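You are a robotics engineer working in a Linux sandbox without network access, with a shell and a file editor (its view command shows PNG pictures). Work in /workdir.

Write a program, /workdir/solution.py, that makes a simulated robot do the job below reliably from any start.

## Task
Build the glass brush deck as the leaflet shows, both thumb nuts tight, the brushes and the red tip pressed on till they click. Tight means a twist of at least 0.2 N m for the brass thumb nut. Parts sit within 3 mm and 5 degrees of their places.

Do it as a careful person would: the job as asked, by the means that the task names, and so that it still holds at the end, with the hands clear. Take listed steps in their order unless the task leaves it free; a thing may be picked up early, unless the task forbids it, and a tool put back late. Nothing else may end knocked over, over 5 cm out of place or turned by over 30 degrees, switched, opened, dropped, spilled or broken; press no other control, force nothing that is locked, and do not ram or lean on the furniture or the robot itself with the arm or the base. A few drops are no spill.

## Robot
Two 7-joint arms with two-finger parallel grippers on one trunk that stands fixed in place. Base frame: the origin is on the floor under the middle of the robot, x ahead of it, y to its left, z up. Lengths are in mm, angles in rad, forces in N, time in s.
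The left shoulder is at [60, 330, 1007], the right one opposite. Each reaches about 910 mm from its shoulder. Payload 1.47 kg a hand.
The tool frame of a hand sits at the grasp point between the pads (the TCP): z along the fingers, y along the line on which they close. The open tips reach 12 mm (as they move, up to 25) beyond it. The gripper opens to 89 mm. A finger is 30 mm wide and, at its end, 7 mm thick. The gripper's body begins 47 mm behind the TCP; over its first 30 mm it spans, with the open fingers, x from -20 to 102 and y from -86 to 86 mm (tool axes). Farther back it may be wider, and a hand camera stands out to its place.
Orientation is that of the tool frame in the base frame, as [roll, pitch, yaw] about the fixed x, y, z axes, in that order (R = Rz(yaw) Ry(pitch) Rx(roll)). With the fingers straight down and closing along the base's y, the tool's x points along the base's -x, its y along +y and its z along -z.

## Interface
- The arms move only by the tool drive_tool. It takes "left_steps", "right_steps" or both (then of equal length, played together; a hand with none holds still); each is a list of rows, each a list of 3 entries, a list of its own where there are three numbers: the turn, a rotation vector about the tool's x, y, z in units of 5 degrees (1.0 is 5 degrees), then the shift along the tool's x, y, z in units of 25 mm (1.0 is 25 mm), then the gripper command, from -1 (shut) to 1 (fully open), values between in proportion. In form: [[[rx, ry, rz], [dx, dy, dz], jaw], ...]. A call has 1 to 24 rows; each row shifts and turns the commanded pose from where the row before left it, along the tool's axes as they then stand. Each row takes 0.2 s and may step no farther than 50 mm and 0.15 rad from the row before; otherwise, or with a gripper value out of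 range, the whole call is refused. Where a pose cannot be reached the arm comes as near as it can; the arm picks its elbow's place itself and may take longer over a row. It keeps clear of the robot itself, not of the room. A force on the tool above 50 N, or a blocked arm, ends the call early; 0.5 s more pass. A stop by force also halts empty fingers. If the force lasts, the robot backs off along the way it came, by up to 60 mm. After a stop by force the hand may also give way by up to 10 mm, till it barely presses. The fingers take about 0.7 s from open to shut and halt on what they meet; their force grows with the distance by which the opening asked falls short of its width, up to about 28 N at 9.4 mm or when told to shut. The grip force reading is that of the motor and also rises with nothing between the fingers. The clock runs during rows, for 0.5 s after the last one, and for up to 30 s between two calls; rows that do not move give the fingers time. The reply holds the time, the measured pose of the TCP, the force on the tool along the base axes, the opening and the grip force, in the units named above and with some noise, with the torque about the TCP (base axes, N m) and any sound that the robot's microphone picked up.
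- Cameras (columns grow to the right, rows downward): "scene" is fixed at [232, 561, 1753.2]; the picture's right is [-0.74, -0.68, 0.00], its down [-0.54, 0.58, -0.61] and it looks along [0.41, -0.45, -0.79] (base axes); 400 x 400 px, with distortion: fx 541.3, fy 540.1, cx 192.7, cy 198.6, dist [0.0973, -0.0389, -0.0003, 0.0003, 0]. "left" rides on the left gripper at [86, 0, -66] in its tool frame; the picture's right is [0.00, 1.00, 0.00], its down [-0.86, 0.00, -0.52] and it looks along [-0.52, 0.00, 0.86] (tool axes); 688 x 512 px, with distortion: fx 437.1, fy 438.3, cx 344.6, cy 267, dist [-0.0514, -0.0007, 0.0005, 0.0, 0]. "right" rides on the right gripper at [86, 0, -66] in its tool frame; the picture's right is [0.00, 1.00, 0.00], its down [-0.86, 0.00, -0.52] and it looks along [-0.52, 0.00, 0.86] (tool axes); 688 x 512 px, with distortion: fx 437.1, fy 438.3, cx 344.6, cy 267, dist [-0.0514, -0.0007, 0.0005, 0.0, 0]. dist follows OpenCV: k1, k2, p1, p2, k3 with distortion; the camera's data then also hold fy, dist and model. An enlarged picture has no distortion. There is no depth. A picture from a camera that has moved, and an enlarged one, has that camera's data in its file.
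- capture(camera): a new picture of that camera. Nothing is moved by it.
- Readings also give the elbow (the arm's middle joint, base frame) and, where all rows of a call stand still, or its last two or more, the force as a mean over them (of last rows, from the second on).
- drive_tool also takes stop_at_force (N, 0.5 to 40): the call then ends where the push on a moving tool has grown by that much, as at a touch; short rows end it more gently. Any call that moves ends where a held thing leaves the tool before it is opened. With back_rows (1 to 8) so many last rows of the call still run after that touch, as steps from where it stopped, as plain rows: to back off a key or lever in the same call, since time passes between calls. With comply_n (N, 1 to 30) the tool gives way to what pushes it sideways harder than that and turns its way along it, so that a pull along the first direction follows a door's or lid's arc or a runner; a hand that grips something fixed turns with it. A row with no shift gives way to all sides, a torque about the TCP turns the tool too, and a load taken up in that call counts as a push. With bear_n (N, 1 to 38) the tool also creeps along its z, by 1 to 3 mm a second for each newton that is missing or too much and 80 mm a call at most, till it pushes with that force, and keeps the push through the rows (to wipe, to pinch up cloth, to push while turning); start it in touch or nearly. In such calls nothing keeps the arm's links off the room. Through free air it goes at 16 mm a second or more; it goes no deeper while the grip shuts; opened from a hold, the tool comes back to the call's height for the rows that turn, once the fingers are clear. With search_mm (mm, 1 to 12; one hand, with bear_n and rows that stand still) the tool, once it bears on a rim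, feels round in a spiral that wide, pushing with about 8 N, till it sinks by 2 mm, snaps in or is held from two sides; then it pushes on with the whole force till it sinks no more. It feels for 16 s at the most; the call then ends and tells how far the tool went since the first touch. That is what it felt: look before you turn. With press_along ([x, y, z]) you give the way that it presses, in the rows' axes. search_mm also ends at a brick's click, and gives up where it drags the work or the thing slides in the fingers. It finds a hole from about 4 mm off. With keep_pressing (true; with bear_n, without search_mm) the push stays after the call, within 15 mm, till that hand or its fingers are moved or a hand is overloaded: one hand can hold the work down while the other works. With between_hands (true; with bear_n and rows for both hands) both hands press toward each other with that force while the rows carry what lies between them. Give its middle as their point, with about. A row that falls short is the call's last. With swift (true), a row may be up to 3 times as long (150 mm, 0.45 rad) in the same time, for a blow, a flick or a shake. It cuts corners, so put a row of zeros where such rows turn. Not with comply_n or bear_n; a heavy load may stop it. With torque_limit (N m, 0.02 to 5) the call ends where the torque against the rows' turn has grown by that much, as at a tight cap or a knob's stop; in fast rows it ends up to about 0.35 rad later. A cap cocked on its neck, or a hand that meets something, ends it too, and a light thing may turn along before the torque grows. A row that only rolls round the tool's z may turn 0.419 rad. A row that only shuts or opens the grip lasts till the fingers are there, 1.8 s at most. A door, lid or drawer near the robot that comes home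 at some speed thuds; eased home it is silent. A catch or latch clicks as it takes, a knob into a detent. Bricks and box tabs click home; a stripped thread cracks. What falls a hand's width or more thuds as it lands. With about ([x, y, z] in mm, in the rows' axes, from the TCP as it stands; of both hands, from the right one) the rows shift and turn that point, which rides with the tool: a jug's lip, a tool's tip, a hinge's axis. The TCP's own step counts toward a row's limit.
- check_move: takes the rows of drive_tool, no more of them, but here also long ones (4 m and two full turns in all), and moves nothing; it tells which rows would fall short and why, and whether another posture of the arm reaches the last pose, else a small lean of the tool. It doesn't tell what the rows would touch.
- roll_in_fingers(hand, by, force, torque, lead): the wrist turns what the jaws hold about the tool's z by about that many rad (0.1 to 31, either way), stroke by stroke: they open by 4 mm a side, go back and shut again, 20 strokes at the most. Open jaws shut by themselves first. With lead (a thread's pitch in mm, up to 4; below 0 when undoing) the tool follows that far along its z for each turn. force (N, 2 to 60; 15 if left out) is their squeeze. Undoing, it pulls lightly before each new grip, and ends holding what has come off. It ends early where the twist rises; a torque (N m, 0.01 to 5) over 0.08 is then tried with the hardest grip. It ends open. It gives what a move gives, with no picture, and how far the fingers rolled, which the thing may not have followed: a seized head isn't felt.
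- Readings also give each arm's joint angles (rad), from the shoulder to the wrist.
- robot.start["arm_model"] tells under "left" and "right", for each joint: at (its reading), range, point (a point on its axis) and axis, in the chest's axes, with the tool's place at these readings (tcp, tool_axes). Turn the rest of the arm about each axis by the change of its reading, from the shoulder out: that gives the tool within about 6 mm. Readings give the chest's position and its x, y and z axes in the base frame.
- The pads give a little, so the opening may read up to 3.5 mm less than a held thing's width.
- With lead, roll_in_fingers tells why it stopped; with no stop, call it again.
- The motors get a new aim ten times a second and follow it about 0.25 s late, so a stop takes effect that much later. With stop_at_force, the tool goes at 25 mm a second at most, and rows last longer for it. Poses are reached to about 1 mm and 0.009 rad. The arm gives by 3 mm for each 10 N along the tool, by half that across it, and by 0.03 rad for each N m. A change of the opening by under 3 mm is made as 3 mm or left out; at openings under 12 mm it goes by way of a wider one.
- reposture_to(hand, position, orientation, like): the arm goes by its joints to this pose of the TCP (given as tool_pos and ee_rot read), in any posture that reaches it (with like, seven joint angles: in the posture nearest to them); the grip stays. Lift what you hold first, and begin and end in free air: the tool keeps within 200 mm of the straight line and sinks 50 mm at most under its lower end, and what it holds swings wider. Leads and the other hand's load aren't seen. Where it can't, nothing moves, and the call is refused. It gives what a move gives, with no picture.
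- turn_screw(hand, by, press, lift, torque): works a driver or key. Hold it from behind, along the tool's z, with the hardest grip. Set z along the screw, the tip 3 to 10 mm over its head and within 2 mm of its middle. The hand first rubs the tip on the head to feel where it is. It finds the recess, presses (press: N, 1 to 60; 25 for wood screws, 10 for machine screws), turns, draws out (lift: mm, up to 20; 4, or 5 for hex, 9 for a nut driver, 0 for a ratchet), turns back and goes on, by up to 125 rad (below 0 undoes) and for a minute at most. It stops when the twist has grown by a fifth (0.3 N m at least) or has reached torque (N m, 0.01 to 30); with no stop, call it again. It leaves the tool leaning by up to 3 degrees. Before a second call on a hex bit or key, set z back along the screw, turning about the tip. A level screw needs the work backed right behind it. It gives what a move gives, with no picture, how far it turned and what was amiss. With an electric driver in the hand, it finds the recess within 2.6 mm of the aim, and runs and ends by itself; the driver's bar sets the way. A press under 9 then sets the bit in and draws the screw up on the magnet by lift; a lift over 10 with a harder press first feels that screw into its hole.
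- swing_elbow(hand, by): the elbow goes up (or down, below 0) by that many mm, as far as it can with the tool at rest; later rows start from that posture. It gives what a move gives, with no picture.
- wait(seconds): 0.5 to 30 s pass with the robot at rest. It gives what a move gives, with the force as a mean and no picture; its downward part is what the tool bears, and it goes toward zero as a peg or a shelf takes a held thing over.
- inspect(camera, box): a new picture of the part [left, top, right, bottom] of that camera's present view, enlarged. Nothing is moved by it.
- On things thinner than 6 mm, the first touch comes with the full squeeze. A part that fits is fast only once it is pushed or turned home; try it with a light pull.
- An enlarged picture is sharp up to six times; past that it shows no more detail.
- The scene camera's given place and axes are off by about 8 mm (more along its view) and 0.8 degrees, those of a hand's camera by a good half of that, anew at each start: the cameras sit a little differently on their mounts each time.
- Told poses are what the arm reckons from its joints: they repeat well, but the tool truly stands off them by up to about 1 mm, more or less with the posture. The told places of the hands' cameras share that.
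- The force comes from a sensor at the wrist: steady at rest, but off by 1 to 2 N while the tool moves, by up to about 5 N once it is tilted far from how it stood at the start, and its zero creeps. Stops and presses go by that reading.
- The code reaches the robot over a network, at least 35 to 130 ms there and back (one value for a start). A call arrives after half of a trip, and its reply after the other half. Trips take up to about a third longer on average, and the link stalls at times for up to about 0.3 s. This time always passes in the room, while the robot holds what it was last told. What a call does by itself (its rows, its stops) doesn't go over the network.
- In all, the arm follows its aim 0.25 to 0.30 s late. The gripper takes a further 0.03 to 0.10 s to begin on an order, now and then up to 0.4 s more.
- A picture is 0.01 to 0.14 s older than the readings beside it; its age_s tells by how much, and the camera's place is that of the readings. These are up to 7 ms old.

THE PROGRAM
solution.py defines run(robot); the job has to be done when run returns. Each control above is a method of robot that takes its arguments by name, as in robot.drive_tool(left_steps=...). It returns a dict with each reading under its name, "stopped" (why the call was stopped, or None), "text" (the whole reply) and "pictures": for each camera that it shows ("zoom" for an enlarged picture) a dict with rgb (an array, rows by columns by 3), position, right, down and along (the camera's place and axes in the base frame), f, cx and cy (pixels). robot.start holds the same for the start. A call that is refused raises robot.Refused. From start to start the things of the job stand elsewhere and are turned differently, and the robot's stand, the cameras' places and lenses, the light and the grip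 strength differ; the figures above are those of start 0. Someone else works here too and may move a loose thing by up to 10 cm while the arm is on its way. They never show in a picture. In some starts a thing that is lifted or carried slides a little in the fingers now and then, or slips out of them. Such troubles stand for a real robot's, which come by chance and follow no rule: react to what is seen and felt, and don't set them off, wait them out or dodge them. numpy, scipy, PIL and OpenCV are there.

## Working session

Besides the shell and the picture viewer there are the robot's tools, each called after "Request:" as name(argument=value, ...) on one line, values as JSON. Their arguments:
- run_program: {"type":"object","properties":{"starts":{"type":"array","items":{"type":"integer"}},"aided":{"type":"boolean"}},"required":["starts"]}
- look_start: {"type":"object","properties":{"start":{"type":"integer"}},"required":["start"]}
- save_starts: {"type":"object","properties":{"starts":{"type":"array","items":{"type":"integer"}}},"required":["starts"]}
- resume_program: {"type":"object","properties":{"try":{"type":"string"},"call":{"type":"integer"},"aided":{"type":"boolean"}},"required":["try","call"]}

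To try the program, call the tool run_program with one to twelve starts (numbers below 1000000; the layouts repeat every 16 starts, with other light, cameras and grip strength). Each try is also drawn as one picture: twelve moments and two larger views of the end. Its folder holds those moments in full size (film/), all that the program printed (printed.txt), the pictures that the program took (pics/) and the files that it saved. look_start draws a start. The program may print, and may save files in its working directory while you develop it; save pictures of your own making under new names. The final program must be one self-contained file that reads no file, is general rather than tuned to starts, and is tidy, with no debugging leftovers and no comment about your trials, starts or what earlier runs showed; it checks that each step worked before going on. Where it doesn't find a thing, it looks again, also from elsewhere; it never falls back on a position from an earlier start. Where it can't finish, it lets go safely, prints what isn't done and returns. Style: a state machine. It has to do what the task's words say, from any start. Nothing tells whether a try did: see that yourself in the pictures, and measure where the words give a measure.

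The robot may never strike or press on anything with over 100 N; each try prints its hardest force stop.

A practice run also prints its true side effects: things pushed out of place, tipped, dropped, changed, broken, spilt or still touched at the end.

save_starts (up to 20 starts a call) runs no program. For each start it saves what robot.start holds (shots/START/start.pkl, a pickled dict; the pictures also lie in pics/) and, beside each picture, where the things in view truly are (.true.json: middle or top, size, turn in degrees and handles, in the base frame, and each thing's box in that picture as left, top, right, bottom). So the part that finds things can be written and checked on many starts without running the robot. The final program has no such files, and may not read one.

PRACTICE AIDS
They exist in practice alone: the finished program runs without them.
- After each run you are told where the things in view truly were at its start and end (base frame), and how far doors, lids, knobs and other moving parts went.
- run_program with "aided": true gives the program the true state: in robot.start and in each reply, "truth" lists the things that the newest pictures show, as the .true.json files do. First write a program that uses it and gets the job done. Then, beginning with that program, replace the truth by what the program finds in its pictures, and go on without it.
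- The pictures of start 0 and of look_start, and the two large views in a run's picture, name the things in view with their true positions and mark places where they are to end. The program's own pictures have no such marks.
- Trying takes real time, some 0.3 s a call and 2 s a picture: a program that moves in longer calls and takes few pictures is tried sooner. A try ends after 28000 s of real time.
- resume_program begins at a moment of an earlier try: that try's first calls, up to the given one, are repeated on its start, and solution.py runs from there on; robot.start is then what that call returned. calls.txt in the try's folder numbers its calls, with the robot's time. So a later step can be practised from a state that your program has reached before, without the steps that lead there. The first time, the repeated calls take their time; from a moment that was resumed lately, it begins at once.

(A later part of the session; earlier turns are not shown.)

```bash
cd /workdir; md5sum solution.py; wc -l solution.py; ls runs | tail -15; ls runs/074_start1006 runs/074_start1006/film; ls runs/074_start1006/pics | tail -8; cat runs/074_start1006/printed.txt; echo ----; cat runs/074_start1011/printed.txt
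```

```text
8fe93d75ff499c2f8f4b3329bb634366  solution.py
1308 solution.py
072_start90
072_start91
073_start90
074_start1000
074_start1001
074_start1002
074_start1003
074_start1004
074_start1005
074_start1006
074_start1007
074_start1008
074_start1009
074_start1010
074_start1011
runs/074_start1006:
calls.txt
film
film.png
pics
printed.txt
solution.py

runs/074_start1006/film:
00_0s.png
01_47s.png
02_72s.png
03_122s.png
04_173s.png
05_244s.png
06_306s.png
07_449s.png
08_632s.png
09_833s.png
10_927s.png
11_1041s.png
503_right.json
503_right.png
505_right.json
505_right.png
508_right.json
508_right.png
511_right.json
511_right.png
----
thumb nut, grasp: the arm was stopped on its way
```

View /workdir/runs/074_start1006/film.png

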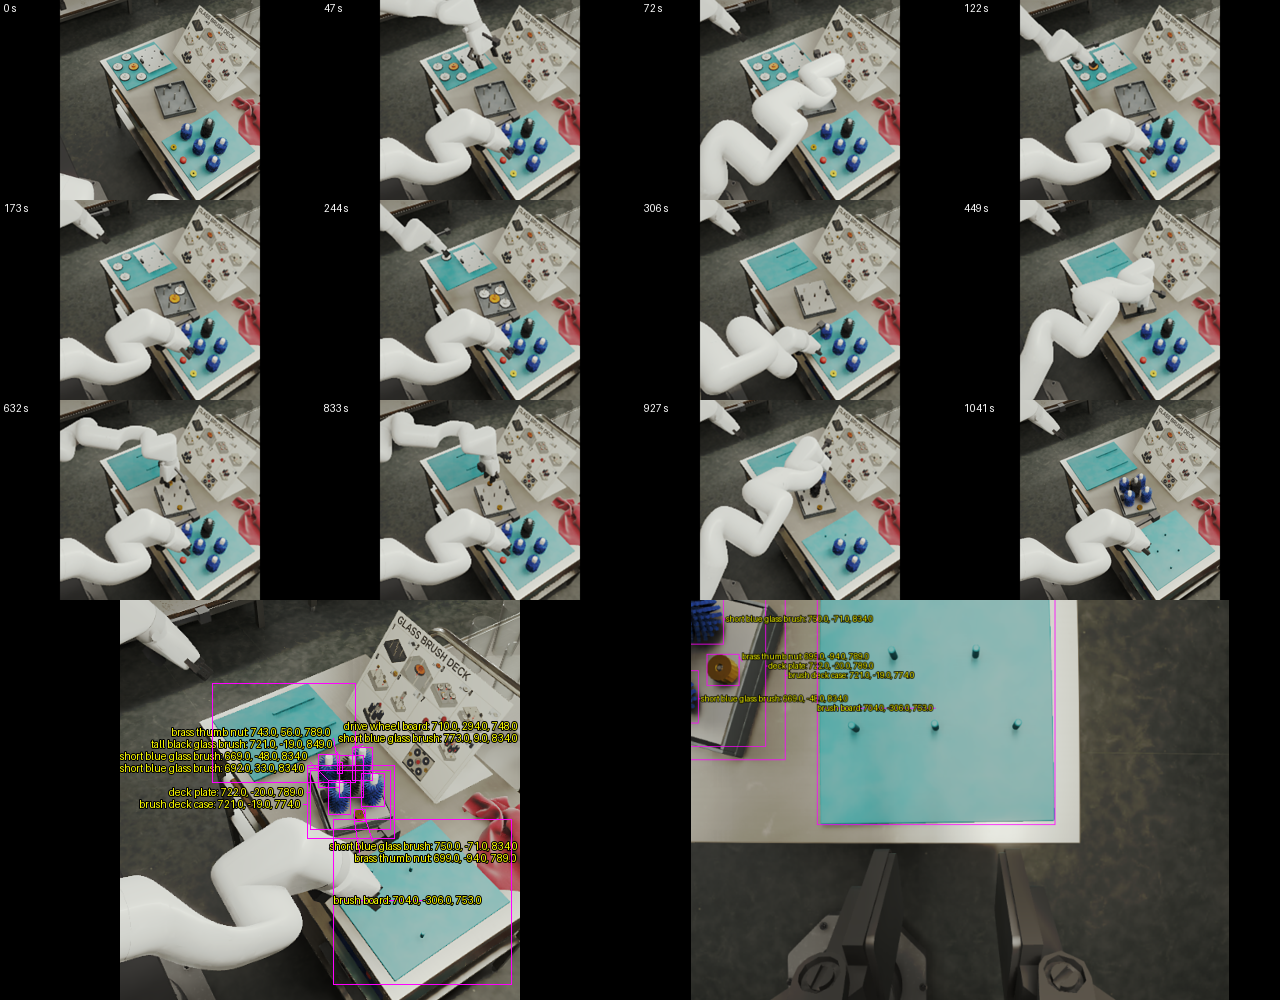

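```bash
cd /workdir; ls runs/074_start1006/pics | grep png | tail -30 | tr '\n' ' '; echo; tail -30 runs/074_start1006/calls.txt | cut -c1-160; python3 - <<'E'
from PIL import Image
import glob
fs=sorted(glob.glob('runs/074_start1006/pics/*.png'))[-4:]
ims=[Image.open(f).convert('RGB') for f in fs]
W=Image.new('RGB',(688*2,512*2))
for i,m in enumerate(ims): W.paste(m,((i%2)*688,(i//2)*512))
W.save('/tmp/last1006.png'); print(fs)
m=Image.open('runs/074_start1006/film/11_1041s.png'); print(m.size)
E
```

```text
380_right.png 382_right.png 384_right.png 387_right.png 390_right.png 402_right.png 404_right.png 407_right.png 410_right.png 415_right.png 426_right.png 428_right.png 432_right.png 435_right.png 441_right.png 454_right.png 456_right.png 458_right.png 461_right.png 465_right.png 478_right.png 480_right.png 482_right.png 485_right.png 488_right.png 501_right.png 503_right.png 505_right.png 508_right.png 511_right.png 
441 1000.6 s drive_tool
442 1002.0 s drive_tool
443 1003.5 s drive_tool
444 1004.9 s drive_tool
445 1006.2 s drive_tool
446 1007.5 s drive_tool
447 1009.5 s reposture_to
448 1011.0 s drive_tool
449 1011.1 s capture
450 1012.4 s drive_tool
451 1012.5 s capture
452 1014.2 s drive_tool
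453 1014.4 s capture
454 1016.0 s drive_tool
455 1017.5 s drive_tool
456 1017.6 s capture
457 1019.1 s drive_tool
458 1022.9 s drive_tool
459 1023.0 s capture
460 1024.3 s drive_tool
461 1025.3 s drive_tool
462 1027.5 s drive_tool
463 1030.1 s drive_tool
464 1032.8 s drive_tool
465 1034.2 s drive_tool
466 1035.7 s drive_tool
467 1037.1 s drive_tool
468 1038.3 s drive_tool
469 1039.6 s drive_tool
470 1041.4 s reposture_to
['runs/074_start1006/pics/503_right.png', 'runs/074_start1006/pics/505_right.png', 'runs/074_start1006/pics/508_right.png', 'runs/074_start1006/pics/511_right.png']
(640, 400)
```

View /tmp/last1006.png

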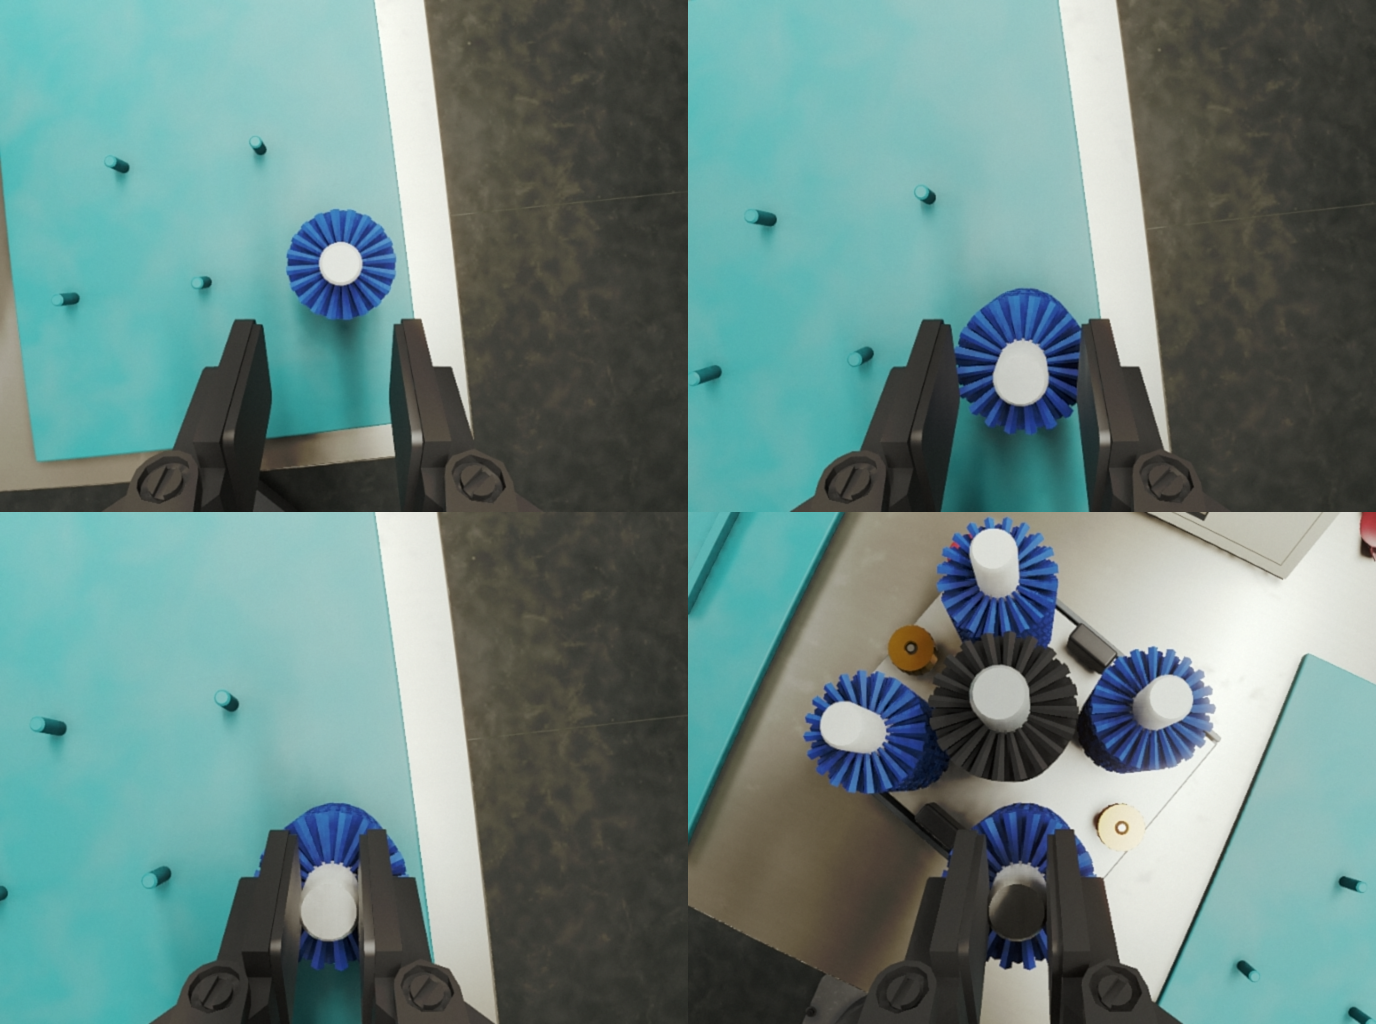

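```bash
cd /workdir; python3 - <<'E'
from PIL import Image
import glob
fs=['runs/074_start1006/pics/%s_right.png'%n for n in ('390','415','441','465')]
ims=[Image.open(f).convert('RGB') for f in fs]
W=Image.new('RGB',(688*2,512*2))
for i,m in enumerate(ims): W.paste(m,((i%2)*688,(i//2)*512))
W.save('/tmp/tip1006.png')
E
grep -n "TIP\|tip" dev/p1_base.py dev/p3_model.py | head -20
```

```text
dev/p1_base.py:1:"""Builds the glass brush deck: five wheels, the plate, two nuts, the tall brush, its tip and four short brushes."""
dev/p3_model.py:34:def tipped(profile, circles, skin, tilt):
dev/p3_model.py:80:    forms = [tipped(profile, circles, [(18, 0.5), (18, 7.5), (11, 14)], tilt)
dev/p3_model.py:90:    forms = [tipped(profile, [(11, 0), (25, 14.5), (25, crown), (8.5, end)],
dev/p3_model.py:98:TIP_PROFILE = [(14, 0), (14, 15), (12.5, 19), (9, 22), (3, 23.5)]
dev/p3_model.py:99:NUT_FORMS = [tipped(NUT_PROFILE, [(3.8, 0), (8.5, 0), (13.1, 5), (13.1, 15), (3.8, 15)],
dev/p3_model.py:101:TIP_FORMS = [tipped(TIP_PROFILE, [(9.5, 0), (13.6, 0), (14, 11)] if tilt else [(14.1, 12)],
dev/p3_model.py:116:TIP = Part('red tip', rings(MIDDLE, 14.1, 12, 0, 32),
dev/p3_model.py:119:           15, 23, 4, 28, TIP_PROFILE, TIP_FORMS, 7, 28)
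dev/p3_model.py:129:         + [Step(TIP, MIDDLE[0], BRUSH_Z + TALL.height, BRUSH_Z + TALL.height - 11, 'click')]
```

View /tmp/tip1006.png

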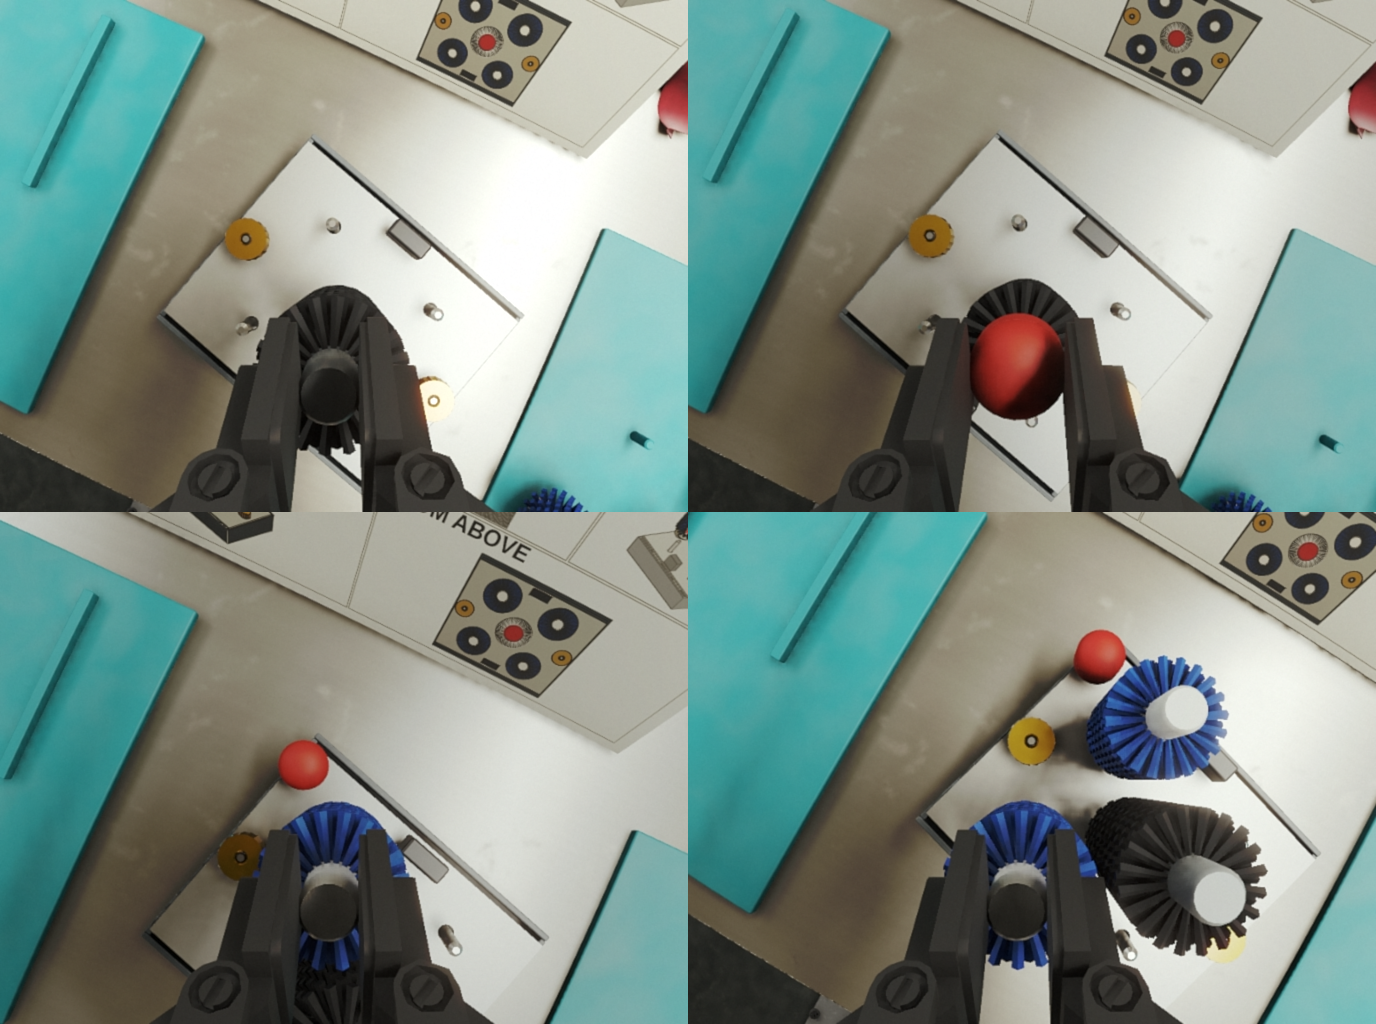

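View /workdir/runs/074_start1011/film.png

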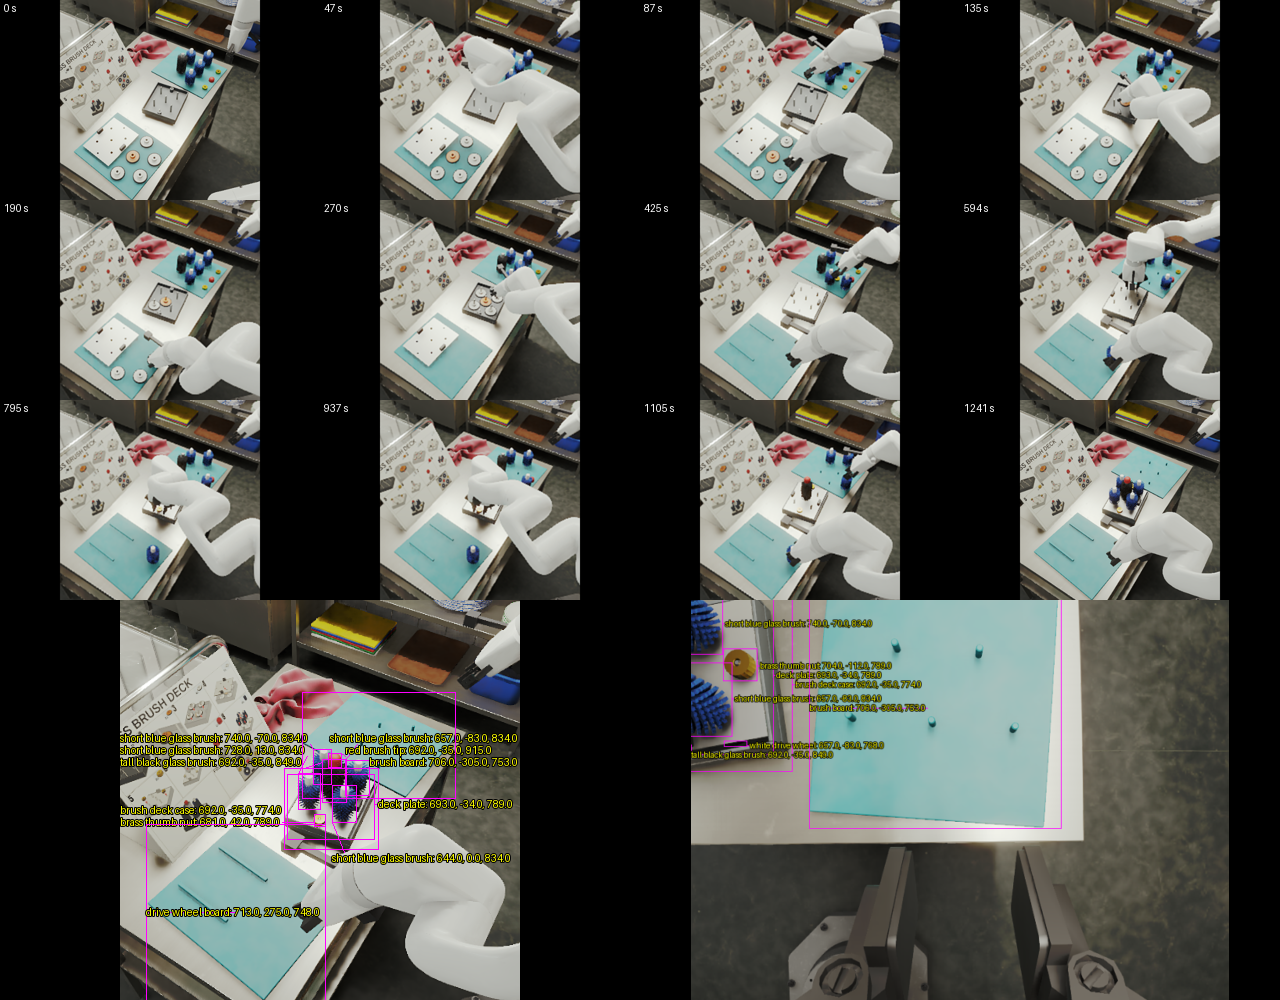

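```bash
cd /workdir; cat dev/p4_job.py
```

```text
# ---------------------------------------------------------------- the job

OVERVIEWS = [(630, 290), (630, -290)]  # the table is looked over from above these points first
LOOKOUTS = [(x, y) for x in (600, 720, 840) for y in range(-480, 481, 120)]  # and from these when a part is missed
FLAT_LEAN = 1.15  # the fingers may lean so far without the gripper touching the table
BRUSH_LEANS = (-1.0, 1.5)  # and so far to either side when they hold a brush
WAIST_AT = np.array([-3.0, 0.0, 15.0])  # where a toppled part is held, in the tool's axes
RISES = range(-32, 33, 4)  # how far a camera's told place may be off along its view
TRIES = 6


def is_brush(part):
    return part is TALL or part is SHORT


def is_wheel(part):
    return part is ORANGE or part is WHITE


def is_toppled(part, pose):
    """Whether a part has to be set upright before it can be taken to the case."""
    return part is not PLATE and tilt_of(pose) > (0.25 if is_brush(part) else 0.7)


def solid(pose, radius, low, high):
    return placed(pose, (rings(MIDDLE, radius, low) + rings(MIDDLE, radius, high)).points)


def fit_standing(view, part, guess):
    """Share and pose of a round part that stands on the board or on the table."""
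    pose = fit([view], part.outline, guess, (0, 1, 3))[1]
    return fit([view], part.outline, pose_at(pose, np.clip(pose[3], TABLE_Z, BOARD_Z + 6)))


def fit_fallen(views, part, guess, half):
    """Poses of the parts of one kind near `guess`, in any attitude, the surest first."""
    views, least = ([view.combed() for view in views], 0.48) if is_brush(part) else (views, 0.7)
    view, size, matches, places = views[-1], max(part.radius, part.height), [], []
    for form in part.forms:
        hits = [hit for rise in (-4, 12, 28, 44) for hit in search(
            view, form.outline, pose_at(guess, BOARD_Z + rise), half, form.yaws, 1.1 + size / 130, 2, np.inf)]
        starts = [pose for _, pose in sorted(hits, key=lambda hit: -hit[0])[:4]]
        if is_brush(part) and abs(form.axes[2, 2]) < 0.4:  # lying, its two ends look much alike
            starts += [pose_at(pose, pose[3], pose[2] + np.pi) for pose in starts]
        for pose in starts:
            share, pose = fit(views, form.outline, pose, range(6), (3 + size / 25, 3.0, 2.0, 1.2))
            trace('   form', np.arccos(form.axes[2, 2]), share, share * len(form.outline.points), pose) if share > 0.5 else 0  #dev
            if (share > least and tilt_of(pose) < 0.35 and TABLE_Z - 2.5 - 30 * tilt_of(pose) < pose[3] < SPINDLE_Z + 10
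                    and part.colour(*view.colour(placed(pose, form.patch)))):
                matches.append(((share - 0.4) * len(form.outline.points),
                                pose_from(placed(pose, form.foot), axes_of(pose) @ form.axes)))
    for _, pose in sorted(matches, key=lambda match: -match[0]):
        if all(apart(middle(part, pose), middle(part, other)) > part.radius for other in places):
            places.append(pose)
    return places


def middle(part, pose):
    return placed(pose, UP * part.height / 2)


def bulk(part, pose):
    """Upright cylinders (x, y, radius, top) that hold a part."""
    if part is PLATE:
        return [np.insert(placed(pose, (x, y, top)), 2, radius) for x, y, radius, top in PLATE_BULK]
    along, across = abs(np.cos(tilt_of(pose))), np.sin(tilt_of(pose))
    if is_brush(part):
        slices = [(z, part.radius) for z in np.linspace(20, part.height - 16, 4)] + [(part.height, 10)]
        return [np.insert(placed(pose, UP * z) + UP * radius * across, 2, radius) for z, radius in slices]
    x, y, z = middle(part, pose)
    return [(x, y, max(part.radius, part.height / 2 * across), z + part.height / 2 * along + part.radius * across)]


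def distance(points, cylinders):
    """How far some points stay from upright cylinders; below zero inside them."""
    x, y, radius, top = np.array(cylinders, float).T[..., None]
    return np.maximum(np.hypot(points[:, 0] - x, points[:, 1] - y) - radius, points[:, 2] - top).min()


def grasp_pose(part, pose, lean):
    """For taking a part whose own x points away from the arm: the tool's place over it and on it, and its axes."""
    behind = (3.0 if is_brush(part) else 7.0) + 15 * (LEAN - abs(lean))
    ahead = (TABS[0][0] if part is PLATE else 0.0) - behind * np.sign(lean)
    rot = axes_of(pose) @ attitude(0, lean)
    lowest = rot @ (CORNER * (np.sign(lean), 1, 1))
    return *(placed(pose, [(ahead, 0, part.height + 6), (ahead, 0, part.pinch)]) - lowest), rot


class Job:
    """The state machine: each state is a method that returns the name of the next."""

    def __init__(self, robot):
        self.robot = robot
        self.state = 'prepare'
        self.hands = [Hand(robot, 'left'), Hand(robot, 'right')]
        self.hand = self.hands[0]
        self.case = None
        self.done = 0  # steps finished
        self.fitted = 0  # steps whose part is on the case
        self.setbacks = 0  # in the present step
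        self.part = STEPS[0].part  # in work: that of the present step, or a brush that is in its way
        self.loose = []  # (part, pose) of what was seen lying about
        self.source = None  # where the part in work lay
        self.lean = LEAN  # of the fingers against the axis of the part that they hold
        self.home = None  # the last level place that a part was taken from
        self.bays = []  # where the small parts lay at first
        self.tried = []  # tool axes with which the part in work was reached for
        self.fallen = set()  # names of the parts that may lie in any attitude

    def run(self):
        while self.state:
            note(self)  #dev
            try:
                self.state = getattr(self, self.state)()
            except (Setback, self.robot.Refused, ValueError, cv2.error) as setback:
                print(f'{self.part.name}, {self.state}: {setback}')
                trace('SETBACK', setback)  #dev
                self.setbacks += 1
                self.state = 'recover' if self.setbacks < TRIES else 'finish' if self.setbacks < TRIES + 2 else None
        for step in STEPS[self.done:]:
            print('not done:', step.part.name)

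    @property
    def step(self):
        return STEPS[min(self.done, len(STEPS) - 1)]

    def target(self, step=None):
        return placed(self.case, at((step or self.step).place, 0))[:2]

    # ---- moving about

    def park(self, hand):
        if not hand.parked:
            hand.rise(CLEAR_Z)
            hand.reposture([520, hand.shoulder[1], 1020], attitude(0))
            hand.parked = True

    def use_hand_near(self, point):
        """Takes the arm that is nearest to a point and clears the other away."""
        self.hand, other = sorted(self.hands, key=lambda hand: apart(hand.shoulder, point))
        self.park(other)
        return self.hand

    def standing(self):
        """All parts whose place is known, as (part, pose)."""
        return [(step.part, pose_at(self.target(step), step.seat, self.case[2]))
                for step in STEPS[:self.fitted]] + self.loose

    def posts(self):
        return [(part, pose) for part, pose in self.standing() if is_brush(part)]

    def obstacles(self):
        """The parts and the case as upright cylinders."""
        cylinders = [cylinder for part, pose in self.standing() for cylinder in bulk(part, pose)]
        if self.case is not None:
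            cylinders += [(*placed(self.case, (x, y, 0))[:2], radius, top) for x, y, radius, top in CASE_BULK]
        return cylinders

    def clearance(self, pos, rot):
        return distance(pos + self.hand.shape() @ rot.T, self.obstacles() + [(0, 0, np.inf, TABLE_Z - 10)])

    def merit(self, pos, rot):
        """How good a pose of the empty hand is for taking a part: free, within reach, and not tried in vain."""
        repeats = sum(np.linalg.norm(turn_between(rot, other)) < 0.3 for other in self.tried)
        room = self.clearance(pos, rot)
        return min(room, 3 * room, 6) + 40 * self.hand.reaches(pos, rot) - 4 * repeats

    def blocker(self, rot, *places):
        """The loose brush that stands most in the way of the hand at these places, or None."""
        points = np.vstack([place + self.hand.shape() @ rot.T for place in places])
        brushes = [(-distance(points, bulk(part, pose)), (part, pose)) for part, pose in self.loose
                   if is_brush(part) and not is_toppled(part, pose)]
        return best_of(brushes + [(-4 if self.tried else 2, None)])[1]

    def skyline(self, pos):
        """The height of the tallest thing near the hand's way to a point."""
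        here = self.hand.pos
        return max([SPINDLE_Z] + [pose[3] + part.height + 13 for part, pose in self.posts()
                                  if apart(pose, here) + apart(pose, pos) < apart(here, pos) + 250])

    def travel(self, pos, rot):
        """Takes the empty hand to a pose, over whatever stands in between."""
        hand, goal = self.hand, pos
        while self.clearance(pos, rot) < 2:
            pos = pos + 15 * UP
        spin = turn_between(hand.rot, rot)
        if any(self.clearance(hand.pos + share * (pos - hand.pos), hand.rot @ turn(share * spin)) < 12
               for share in np.linspace(0, 1, 3 + int(apart(hand.pos, pos) / 15))[1:-1]):
            level = max(self.skyline(pos) + 45, pos[2])
            hand.rise(level)
            hand.go(at(pos, level), rot)
        if hand.go(pos, rot) or (pos is not goal and hand.go(goal, stop_at_force=6)):
            raise Setback('the arm was stopped on its way')

    def look_down(self, point, height, afresh=False):
        """A picture from straight over a point, or from as near to there as the arm can go."""
        hand = self.hand
        bearing = hand.bearing(point)
        point = point - toward(bearing) * max(0.0, apart(point, hand.shoulder) - LEANING_REACH + 20)
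        pos, rot = hand.viewpoint(point, height, bearing)
        while self.clearance(pos, rot) < 12:
            pos[2] += 10
        if afresh or hand.twist > 1.3:
            hand.swing_towards(pos, rot)
        self.travel(pos, rot)
        return hand.look()

    def convey(self, goal):
        """Takes the held part over a pose, low and round the standing brushes."""
        hand, step = self.hand, self.step
        posts = [pose for _, pose in self.posts() if apart(pose, goal) > 1]
        level = max(step.entry, SPINDLE_Z) + 14
        way = route(hand.held(), goal, posts, hand.shoulder)
        if way is None:
            way, level = [goal], max(pose[3] + part.height for part, pose in self.posts()) + 25
        sag = step.part.radius * np.sin(tilt_of(hand.held()))
        hand.go(hand.pos + UP * (level + sag - hand.held()[3]), step=25)
        for corner in way:
            self.check_grip()
            hand.bring(pose_at(corner, level, goal[2] if apart(corner, goal) < 1 else hand.bearing(corner)), step=25)
        self.check_grip()
        if hand.twist > 1.8:
            trace('untwist', hand.twist)  #dev
            hand.untwist(CLEAR_Z + step.part.height)
            self.check_grip()

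    def hover(self, pose):
        """Puts the held part exactly at a pose."""
        self.hand.bring(pose)
        self.hand.settle(at(pose, pose[3]), self.hand.grip[0])
        self.check_grip()

    def lower(self, seat, leeway):
        """Lowers the held part by feel, feeling round if it stands on a rim; tells whether it got down."""
        hand = self.hand
        for feel in (False, False, True, False):
            if feel:
                hand.press(8, search_mm=5)
            else:
                hand.go(hand.pos + UP * (seat - 2.5 - hand.held()[3]), stop_at_force=5)
            trace('lower', hand.held(), seat, hand.force)  #dev
            self.check_grip()
            if hand.held()[3] < seat + leeway:
                return True
        return False

    def let_go(self):
        hand = self.hand
        hand.ease()
        hand.set_jaws(max(hand.width, self.part.width) + 16)
        hand.grip = None
        hand.rise(hand.pos[2] + 60)

    def put_back(self):
        """Sets what the hand still holds down where it lay, and frees the hand."""
        hand = self.hand
        if hand.grip and self.grip_is_good():
            hand.ease()
            self.convey(self.home)
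            self.hover(pose_at(self.home, self.home[3] + 20, self.home[2]))
            self.lower(self.home[3], 6)
            self.loose.append((self.part, self.home))
        self.let_go()

    # ---- finding things

    def find_case(self, view, rises=(0.0,)):
        """Measures the case in a picture; gives its pose as seen, or None."""
        parts = [step.part.name for step in STEPS[:self.fitted]]
        outline = BOLTED_CASE if self.done >= 8 else SHUT_CASE if PLATE.name in parts else OPEN_CASE
        least = 0.6 if outline is OPEN_CASE else 0.45
        view = View(view.picture, self.hand.mount, view.clear.copy())
        for part, pose in self.posts():
            view.cover(solid(pose, part.radius + 2, 15, part.height - 15))
            view.cover(solid(pose, 15, 0, part.height + 13 * (part is TALL)))
        share, pose = (0.0, None) if self.case is None else pin_down(view, outline, self.case, rises)
        if share < least:
            least += 0.12  # away from where it was, it takes a better match
            roughs = [search(view, outline, pose_at(view.pos, rise), 170, ALL_YAWS, 2.0)[0] for rise in rises[::4]]
            share, pose = pin_down(view, outline, best_of(roughs)[1], rises)
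        trace('case', share, pose)  #dev
        if share < least:
            return None
        yaw = 0.0 if self.case is None else self.case[2]
        pose[2] = yaw + wrap(pose[2] - yaw, np.pi)
        self.case = pose_at(pose, 0, pose[2])
        return pose

    def seek_case(self, rises=(0.0,)):
        """Looks for the case where it was, then from other places; tells whether it was seen."""
        places = ([] if self.case is None else [self.case]) + [(700, 0), (700, -130), (700, 130), (620, 0), (780, 0)]
        return any(self.find_case(self.look_down(at(place, RIM_Z), 330), rises) is not None for place in places)

    def on_case(self, point):
        return bool(np.all(np.abs((at(point, 0) - at(self.case, 0)) @ axes_of(self.case)) < (82, 94, 1)))

    def spot(self, view, part, guess, half):
        """The loose parts of one kind that a picture shows near `guess`."""
        if part is PLATE:
            hits = search(view, part.outline, pose_at(guess, BOARD_Z + 6), half, ALL_YAWS, 2.0, 2)
            matches = [fit([view], part.outline, pose, range(6), (6.0, 3.5, 2.0, 1.2, 1.0)) for _, pose in hits]
        else:
            hits = search(view, part.outline, pose_at(guess, BOARD_Z), half, count=2 + int(half / 25))
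            matches = [fit_standing(view, part, pose) for score, pose in hits if score > 0.3]
        for share, pose in matches:  #dev
            trace('  spot ' + part.name, share, pose, view.colour(placed(pose, part.patch))) if half < 100 and share > 0.5 else 0  #dev
< truncated lines 307-398 >
...f(choices)[1], best_of(choices)[2][:, 2], best_of(choices)[3], len(choices))  #dev
        return best_of(choices)[1:]

    def free_bay(self, barred):
        """The tool's pose for setting the held part down, as upright as can be, where there is most room."""
        hand, part, choices = self.hand, self.part, []
        lean, shifts = self.lean if is_brush(part) else min(self.lean, FLAT_LEAN), (0, 25)
        if not BRUSH_LEANS[0] < lean < BRUSH_LEANS[1]:  # it is laid down again, to be taken in a better way
            lean, shifts = lean - np.sign(lean) * np.pi / 2 + 0.35, (25, 50)
        body = np.vstack([rings(MIDDLE, radius, z - part.waist).points for radius, z in part.profile])
        body = body @ attitude(0, self.lean)
        height = max(-np.min(body @ attitude(0, lean)[2]), 12)
        for spot in [at(bay, bay[3] + height) + (shift, 0, 0) for bay in self.bays for shift in shifts]:
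            cost = 0.01 * apart(spot, hand.pos) + 60 * sum(apart(spot, place) < 50 for place in barred)
            for swing in np.linspace(-2.1, 2.1, 15):
                rot = attitude(hand.bearing(spot) + swing, lean)
                pos = spot - rot @ WAIST_AT
                around, room = distance(spot + body @ rot.T, self.obstacles()), self.clearance(pos, rot)
                if around > 2 and room > 0 and hand.reaches(pos + 60 * UP, rot):
                    merit = min(3 * room, 24) + min(3 * around - 20, 0.3 * around, 20)
                    choices.append((merit - cost - 2 * abs(abs(swing) - 0.6), pos, rot))
        if not choices:
            raise Setback('there is no place to set it down')
        trace('bay', best_of(choices)[0], best_of(choices)[1], best_of(choices)[2][:, 2])  #dev
        return best_of(choices)[1:]

    def measure_grip(self, view):
        """Corrects where the part sits in the jaws, if it can be made out there."""
        hand, part = self.hand, self.part
        pose = hand.held()
        free = range(6) if part is PLATE else (0, 1)
        share, seen = fit([view], part.in_hand, pose, free)
        if share < 0.6:
            starts = [np.r_[shift * toward(pose[2])[:2], 0, drop, 0, 0] for shift in (-8, -4, 4, 8) for drop in (0, -4)]
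            share, seen = best_of([(share + 0.05, seen)] + [fit([view], part.in_hand, pose + s, free) for s in starts])
        trace('in hand', share, seen - pose, hand.width)  #dev
        if share > 0.5:
            hand.hold(seen)

    def grip_is_good(self):
        return abs(self.hand.width - self.part.width) < 3.5

    def check_grip(self):
        if not self.grip_is_good():
            raise Setback('it is not in the jaws as it should be')

    def seen_in_place(self):
        """Looks whether the part in work is at its place on the case; gives its pose as seen, or None."""
        part, seat = self.part, self.step.seat
        self.fitted = self.done + 1
        for height in (170, 230):
            view = self.look_down(at(self.target(), seat + part.height), height + 50 * (part is PLATE))
            self.find_case(view)
            share, pose = fit([view], part.outline, pose_at(self.target(), seat, self.case[2]),
                              (0, 1) if is_brush(part) else (0, 1, 3))
            trace('in place', share, pose[:2] - self.target(), pose[3] - seat, view.colour(placed(pose, part.patch)))  #dev
            if (share > 0.5 and apart(pose, self.target()) < 3.5 and -11 < pose[3] - seat < 6
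                    and (is_wheel(part) or part.colour(*view.colour(placed(pose, part.patch))))):
                return pose
        self.fitted = self.done
        return None

    def over_target(self, z):
        """The pose for the held part over its place, with the gripper's links turned clear of the tall brush."""
        target = self.target()
        yaw = self.case[2] if self.part is PLATE else self.hand.bearing(target)
        if self.part is SHORT:
            off = wrap(np.arctan2(self.case[1] - target[1], self.case[0] - target[0]) - yaw)
            if 1.7 < abs(off) < 2.5:
                yaw += off - np.sign(off) * (1.7 if abs(off) < 2.25 else 2.5)
        return pose_at(target, z, yaw)

    def detour(self, trouble):
        self.setbacks += 0.25
        if self.setbacks > TRIES:
            raise Setback(trouble)

    def make_room(self, brush, pose):
        """Leaves the part in work for a brush that hems it in; gives the state that takes that brush away."""
        self.detour('it stays hemmed in')
        self.loose.append((self.part, self.source))
        self.part, self.tried = brush, []
        if not self.pick_out(pose):
            raise Setback('it is no longer where it was seen')
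        return 'upend'

    # ---- states

    def prepare(self):
        """Learns how each hand's camera sits, from five views of the bare case."""
        for hand in self.hands:
            self.park(hand)
        for hand in [hand for hand in self.hands if not hand.mount.any()]:
            self.hand = hand
            if not self.seek_case(RISES):
                raise Setback('the case is not to be seen')
            bearing, views, poses = hand.bearing(self.case), [], []
            for height, aside, swing in ((340, 70, 0), (340, -70, 0), (220, 0, 0), (280, 0, 0.8), (280, 0, -0.8)):
                over = at(self.case, RIM_Z) + aside * toward(bearing + np.pi / 2) - 10 * toward(bearing)
                hand.reposture(*hand.viewpoint(over, height, bearing + swing))
                hand.drive([hand.row()])
                views.append(hand.look())
                poses.append(self.find_case(views[-1], RISES))
                if poses[-1] is None:
                    raise Setback('lost sight of the case')
            mount, case, _ = solve_mount(views, OPEN_CASE, poses)
            poses = [pin_down(view.remount(mount), OPEN_CASE, case)[1] for view in views]
            mount, case, shares = solve_mount(views, OPEN_CASE, poses, mount)
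            trace('mount', str([round(float(v), 5) for v in mount]), case, np.array(shares))  #dev
            if min(shares) < 0.6:
                raise Setback('the views of the case disagree')
            hand.mount, self.case = mount, case
            self.park(hand)
        self.setbacks = 0
        for place in OVERVIEWS:
            self.survey(place)
        self.bays = [pose for part, pose in self.loose if part is not PLATE and not is_brush(part)]
        return 'find'

    def find(self):
        """Gets a close view of a part of the kind that is needed next."""
        part, tried = self.part, []
        lookouts = sorted(LOOKOUTS, key=lambda place: apart(place, self.hand.pos))
        while True:
            known = [pose for kind, pose in self.loose if kind is part and all(apart(pose, t) > 10 for t in tried)]
            if known:
                tried.append(min(known, key=lambda pose: (is_toppled(part, pose) and apart(pose, self.case) > 200,
                                                          apart(pose, self.case))))
                if self.pick_out(tried[-1]):
                    return 'upend' if is_toppled(part, self.source) else 'grasp'
                self.survey(tried[-1])
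            elif lookouts:
                self.survey(lookouts.pop(0))
            else:
                self.setbacks += 2
                raise Setback('none is to be seen')

    def upend(self):
        """Takes a toppled part across its waist, so that the hand can turn it towards upright."""
        hand, part = self.hand, self.part
        hand.opening = part.girth + 18
        pos, rot, self.lean = self.side_grasp()
        above = pos - 45 * rot[:, 2]
        blocker = self.blocker(rot, above, pos)
        if blocker and part is self.step.part:
            return self.make_room(*blocker)
        if not hand.reaches(pos, rot):
            raise Setback('it lies out of reach')
        self.tried.append(rot)
        hand.swing_towards(above, rot)
        self.travel(above, rot)
        hand.settle(above)
        hand.go(pos, stop_at_force=6)
        hand.set_jaws(0)
        trace('upend', hand.pos - pos, hand.width)  #dev
        if abs(hand.width - part.girth) > 4:
            raise Setback('the toppled part cannot be taken')
        return 'set_down'

    def set_down(self):
        """Sets a part that had to be taken askew down in the open, to be taken afresh."""
        hand, barred = self.hand, []
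        for _ in range(3):
            pos, rot = self.free_bay(barred)
            level = self.skyline(pos) + 45 + max(self.part.waist, self.part.radius)
            hand.rise(level)
            hand.go(hand.pos, attitude(hand.bearing(hand.pos), 0.3))
            hand.go(at(pos, level), rot)
            hand.go(pos - UP * 12, stop_at_force=4)
            hand.go(pos - UP * 12, stop_at_force=4)
            trace('set down', hand.pos - pos, hand.width, hand.force)  #dev
            if hand.pos[2] < pos[2] + 25:
                break
            barred.append(pos)
        self.let_go()
        self.tried = []
        self.fallen.add(self.part.name)
        self.survey(pos)
        self.detour('it does not come upright')
        self.part = self.step.part
        return 'find'

    def grasp(self):
        hand, part = self.hand, self.part
        self.source, self.lean = (self.source, LEAN) if self.fitted > self.done else self.free_side()
        above, pos, rot = grasp_pose(part, self.source, self.lean)
        blocker = self.blocker(rot, above, pos)
        if blocker and not is_brush(part):
            return self.make_room(*blocker)
        self.tried.append(rot)
        self.travel(above, rot)
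        hand.settle(above)
        share, pose = fit([hand.look()], part.outline, self.source, (0, 1, 2) if part is PLATE else (0, 1))
        trace('hover', share, pose - self.source)  #dev
        if self.lean == LEAN and (share < 0.45 or apart(pose, self.source) > 3):
            raise Setback('it is no longer where it was seen')
        hand.go(pos, stop_at_force=6)
        if hand.pos[2] > pos[2] + 4:
            raise Setback('the fingers met something')
        hand.set_jaws(0)
        self.check_grip()
        if self.lean != LEAN:
            return 'set_down'
        hand.hold(self.source)
        hand.sounds, self.tried = '', []
        if self.home is None or (tilt_of(self.source) == 0 and self.source[3] < BOARD_Z + 12):
            self.home = self.source
        self.measure_grip(hand.look())
        return 'click' if self.fitted > self.done else 'carry'

    def carry(self):
        """Brings the part over its place, measuring both the part in the jaws and the case below."""
        hand, step = self.hand, self.step
        for _ in range(3):
            self.convey(self.over_target(step.entry))
            view = hand.look()
            self.measure_grip(view)
            if step.part is not PLATE:
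                view.cover(solid(hand.held(), step.part.radius + 1, 0, 0.85 * step.part.height))
                self.find_case(view)
            if apart(hand.held(), self.target()) < 15:
                return 'insert'
        raise Setback('the case does not stay put')

    def insert(self):
        step = self.step
        self.hover(self.over_target(step.entry + 4))
        if not self.lower(step.seat, min(0.45 * (step.entry - step.seat), 8)):
            raise Setback('it does not go on')
        return step.finish

    def click(self):
        hand = self.hand
        for force in (16, 24, 33):
            if 'snap' not in hand.sounds and hand.held()[3] > self.step.seat - 8:
                hand.press(force)
                trace('press', force, hand.held(), hand.force, hand.sounds)  #dev
        hand.ease()
        trace('eased', hand.held(), hand.force)  #dev
        if 'snap' not in hand.sounds and not hand.tug():
            raise Setback('it does not click')
        self.let_go()
        return 'advance'

    def release(self):
        self.let_go()
        if self.seen_in_place() is None:
            raise Setback('it is not seen in its place')
        return 'tighten' if self.part is NUT else 'advance'

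    def tighten(self):
        """Runs the nut down with upright fingers until the twist is felt, then snugs it."""
        hand = self.use_hand_near(self.target())
        hand.opening = NUT.width + 12
        view = self.look_down(at(self.target(), STUD_Z), 170)
        self.find_case(view)
        nut = fit([view], NUT.outline, pose_at(self.target(), self.step.seat))[1]
        trace('nut', nut[:2] - self.target())  #dev
        bearing = hand.bearing(nut)
        lean = max(0.0, apart(nut, hand.shoulder) - UPRIGHT_REACH) / REACH_PER_LEAN
        rot = turn(lean * toward(bearing - np.pi / 2)) @ attitude(bearing + 1.7, 0)
        down = rot[:, 2] / -rot[2, 2]

        def tool_at(room):
            return at(nut, DECK_Z + 8) + down * (8 - room - 28 * lean) - rot[:, 2] * FINGER_END

        above = tool_at(95) - 25 * toward(bearing)
        hand.reposture(above, rot)
        hand.go(tool_at(30), rot)
        hand.settle(tool_at(30))
        hand.go(tool_at(2.5), stop_at_force=6)
        tight = False
        for _ in range(24):
            tight = hand.roll(2.6, force=20, torque=0.28, lead=1.0)
            if hand.width < NUT.width - 4:
                raise Setback('the nut is not between the jaws')
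            hand.go(hand.pos + down * (hand.pos[2] - tool_at(2.5)[2]), rot)
            if tight:
                trace('tight', lean, _, hand.pos)  #dev
                hand.roll(1.2, force=28, torque=0.5)
                break
        hand.go(hand.pos - down * 35)
        hand.go(above)
        hand.reposture(*hand.viewpoint(at(nut, STUD_Z), 210, bearing))
        nut = self.seen_in_place()
        if not tight or nut is None or nut[3] > DECK_Z + 3:
            raise Setback('the nut is not down tight')
        return 'advance'

    def advance(self):
        self.done = self.fitted = self.done + 1
        self.part, self.setbacks = self.step.part, 0
        return 'find' if self.done < len(STEPS) else 'finish'

    def recover(self):
        """Frees the hand, sees how things stand, and takes the step up from there."""
        lost_at, self.fitted = self.hand.pos, self.done
        if self.hand.grip or self.setbacks > 1:
            self.fallen.add(self.part.name)
        self.put_back()
        self.part = self.step.part
        if not all(hand.mount.any() for hand in self.hands):
            return 'prepare'
        if self.seen_in_place() is None:
            self.seek_case()
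            self.survey(lost_at)
            return 'find'
        if self.step.finish == 'click':
            self.source = self.over_target(self.step.seat + 2)
            self.hand.opening = self.part.width + 18
            return 'grasp'
        return 'tighten' if self.part is NUT else 'advance'

    def finish(self):
        if self.done < len(STEPS):
            self.put_back()
        for hand in self.hands:
            self.park(hand)


def run(robot):
    Job(robot).run()
```

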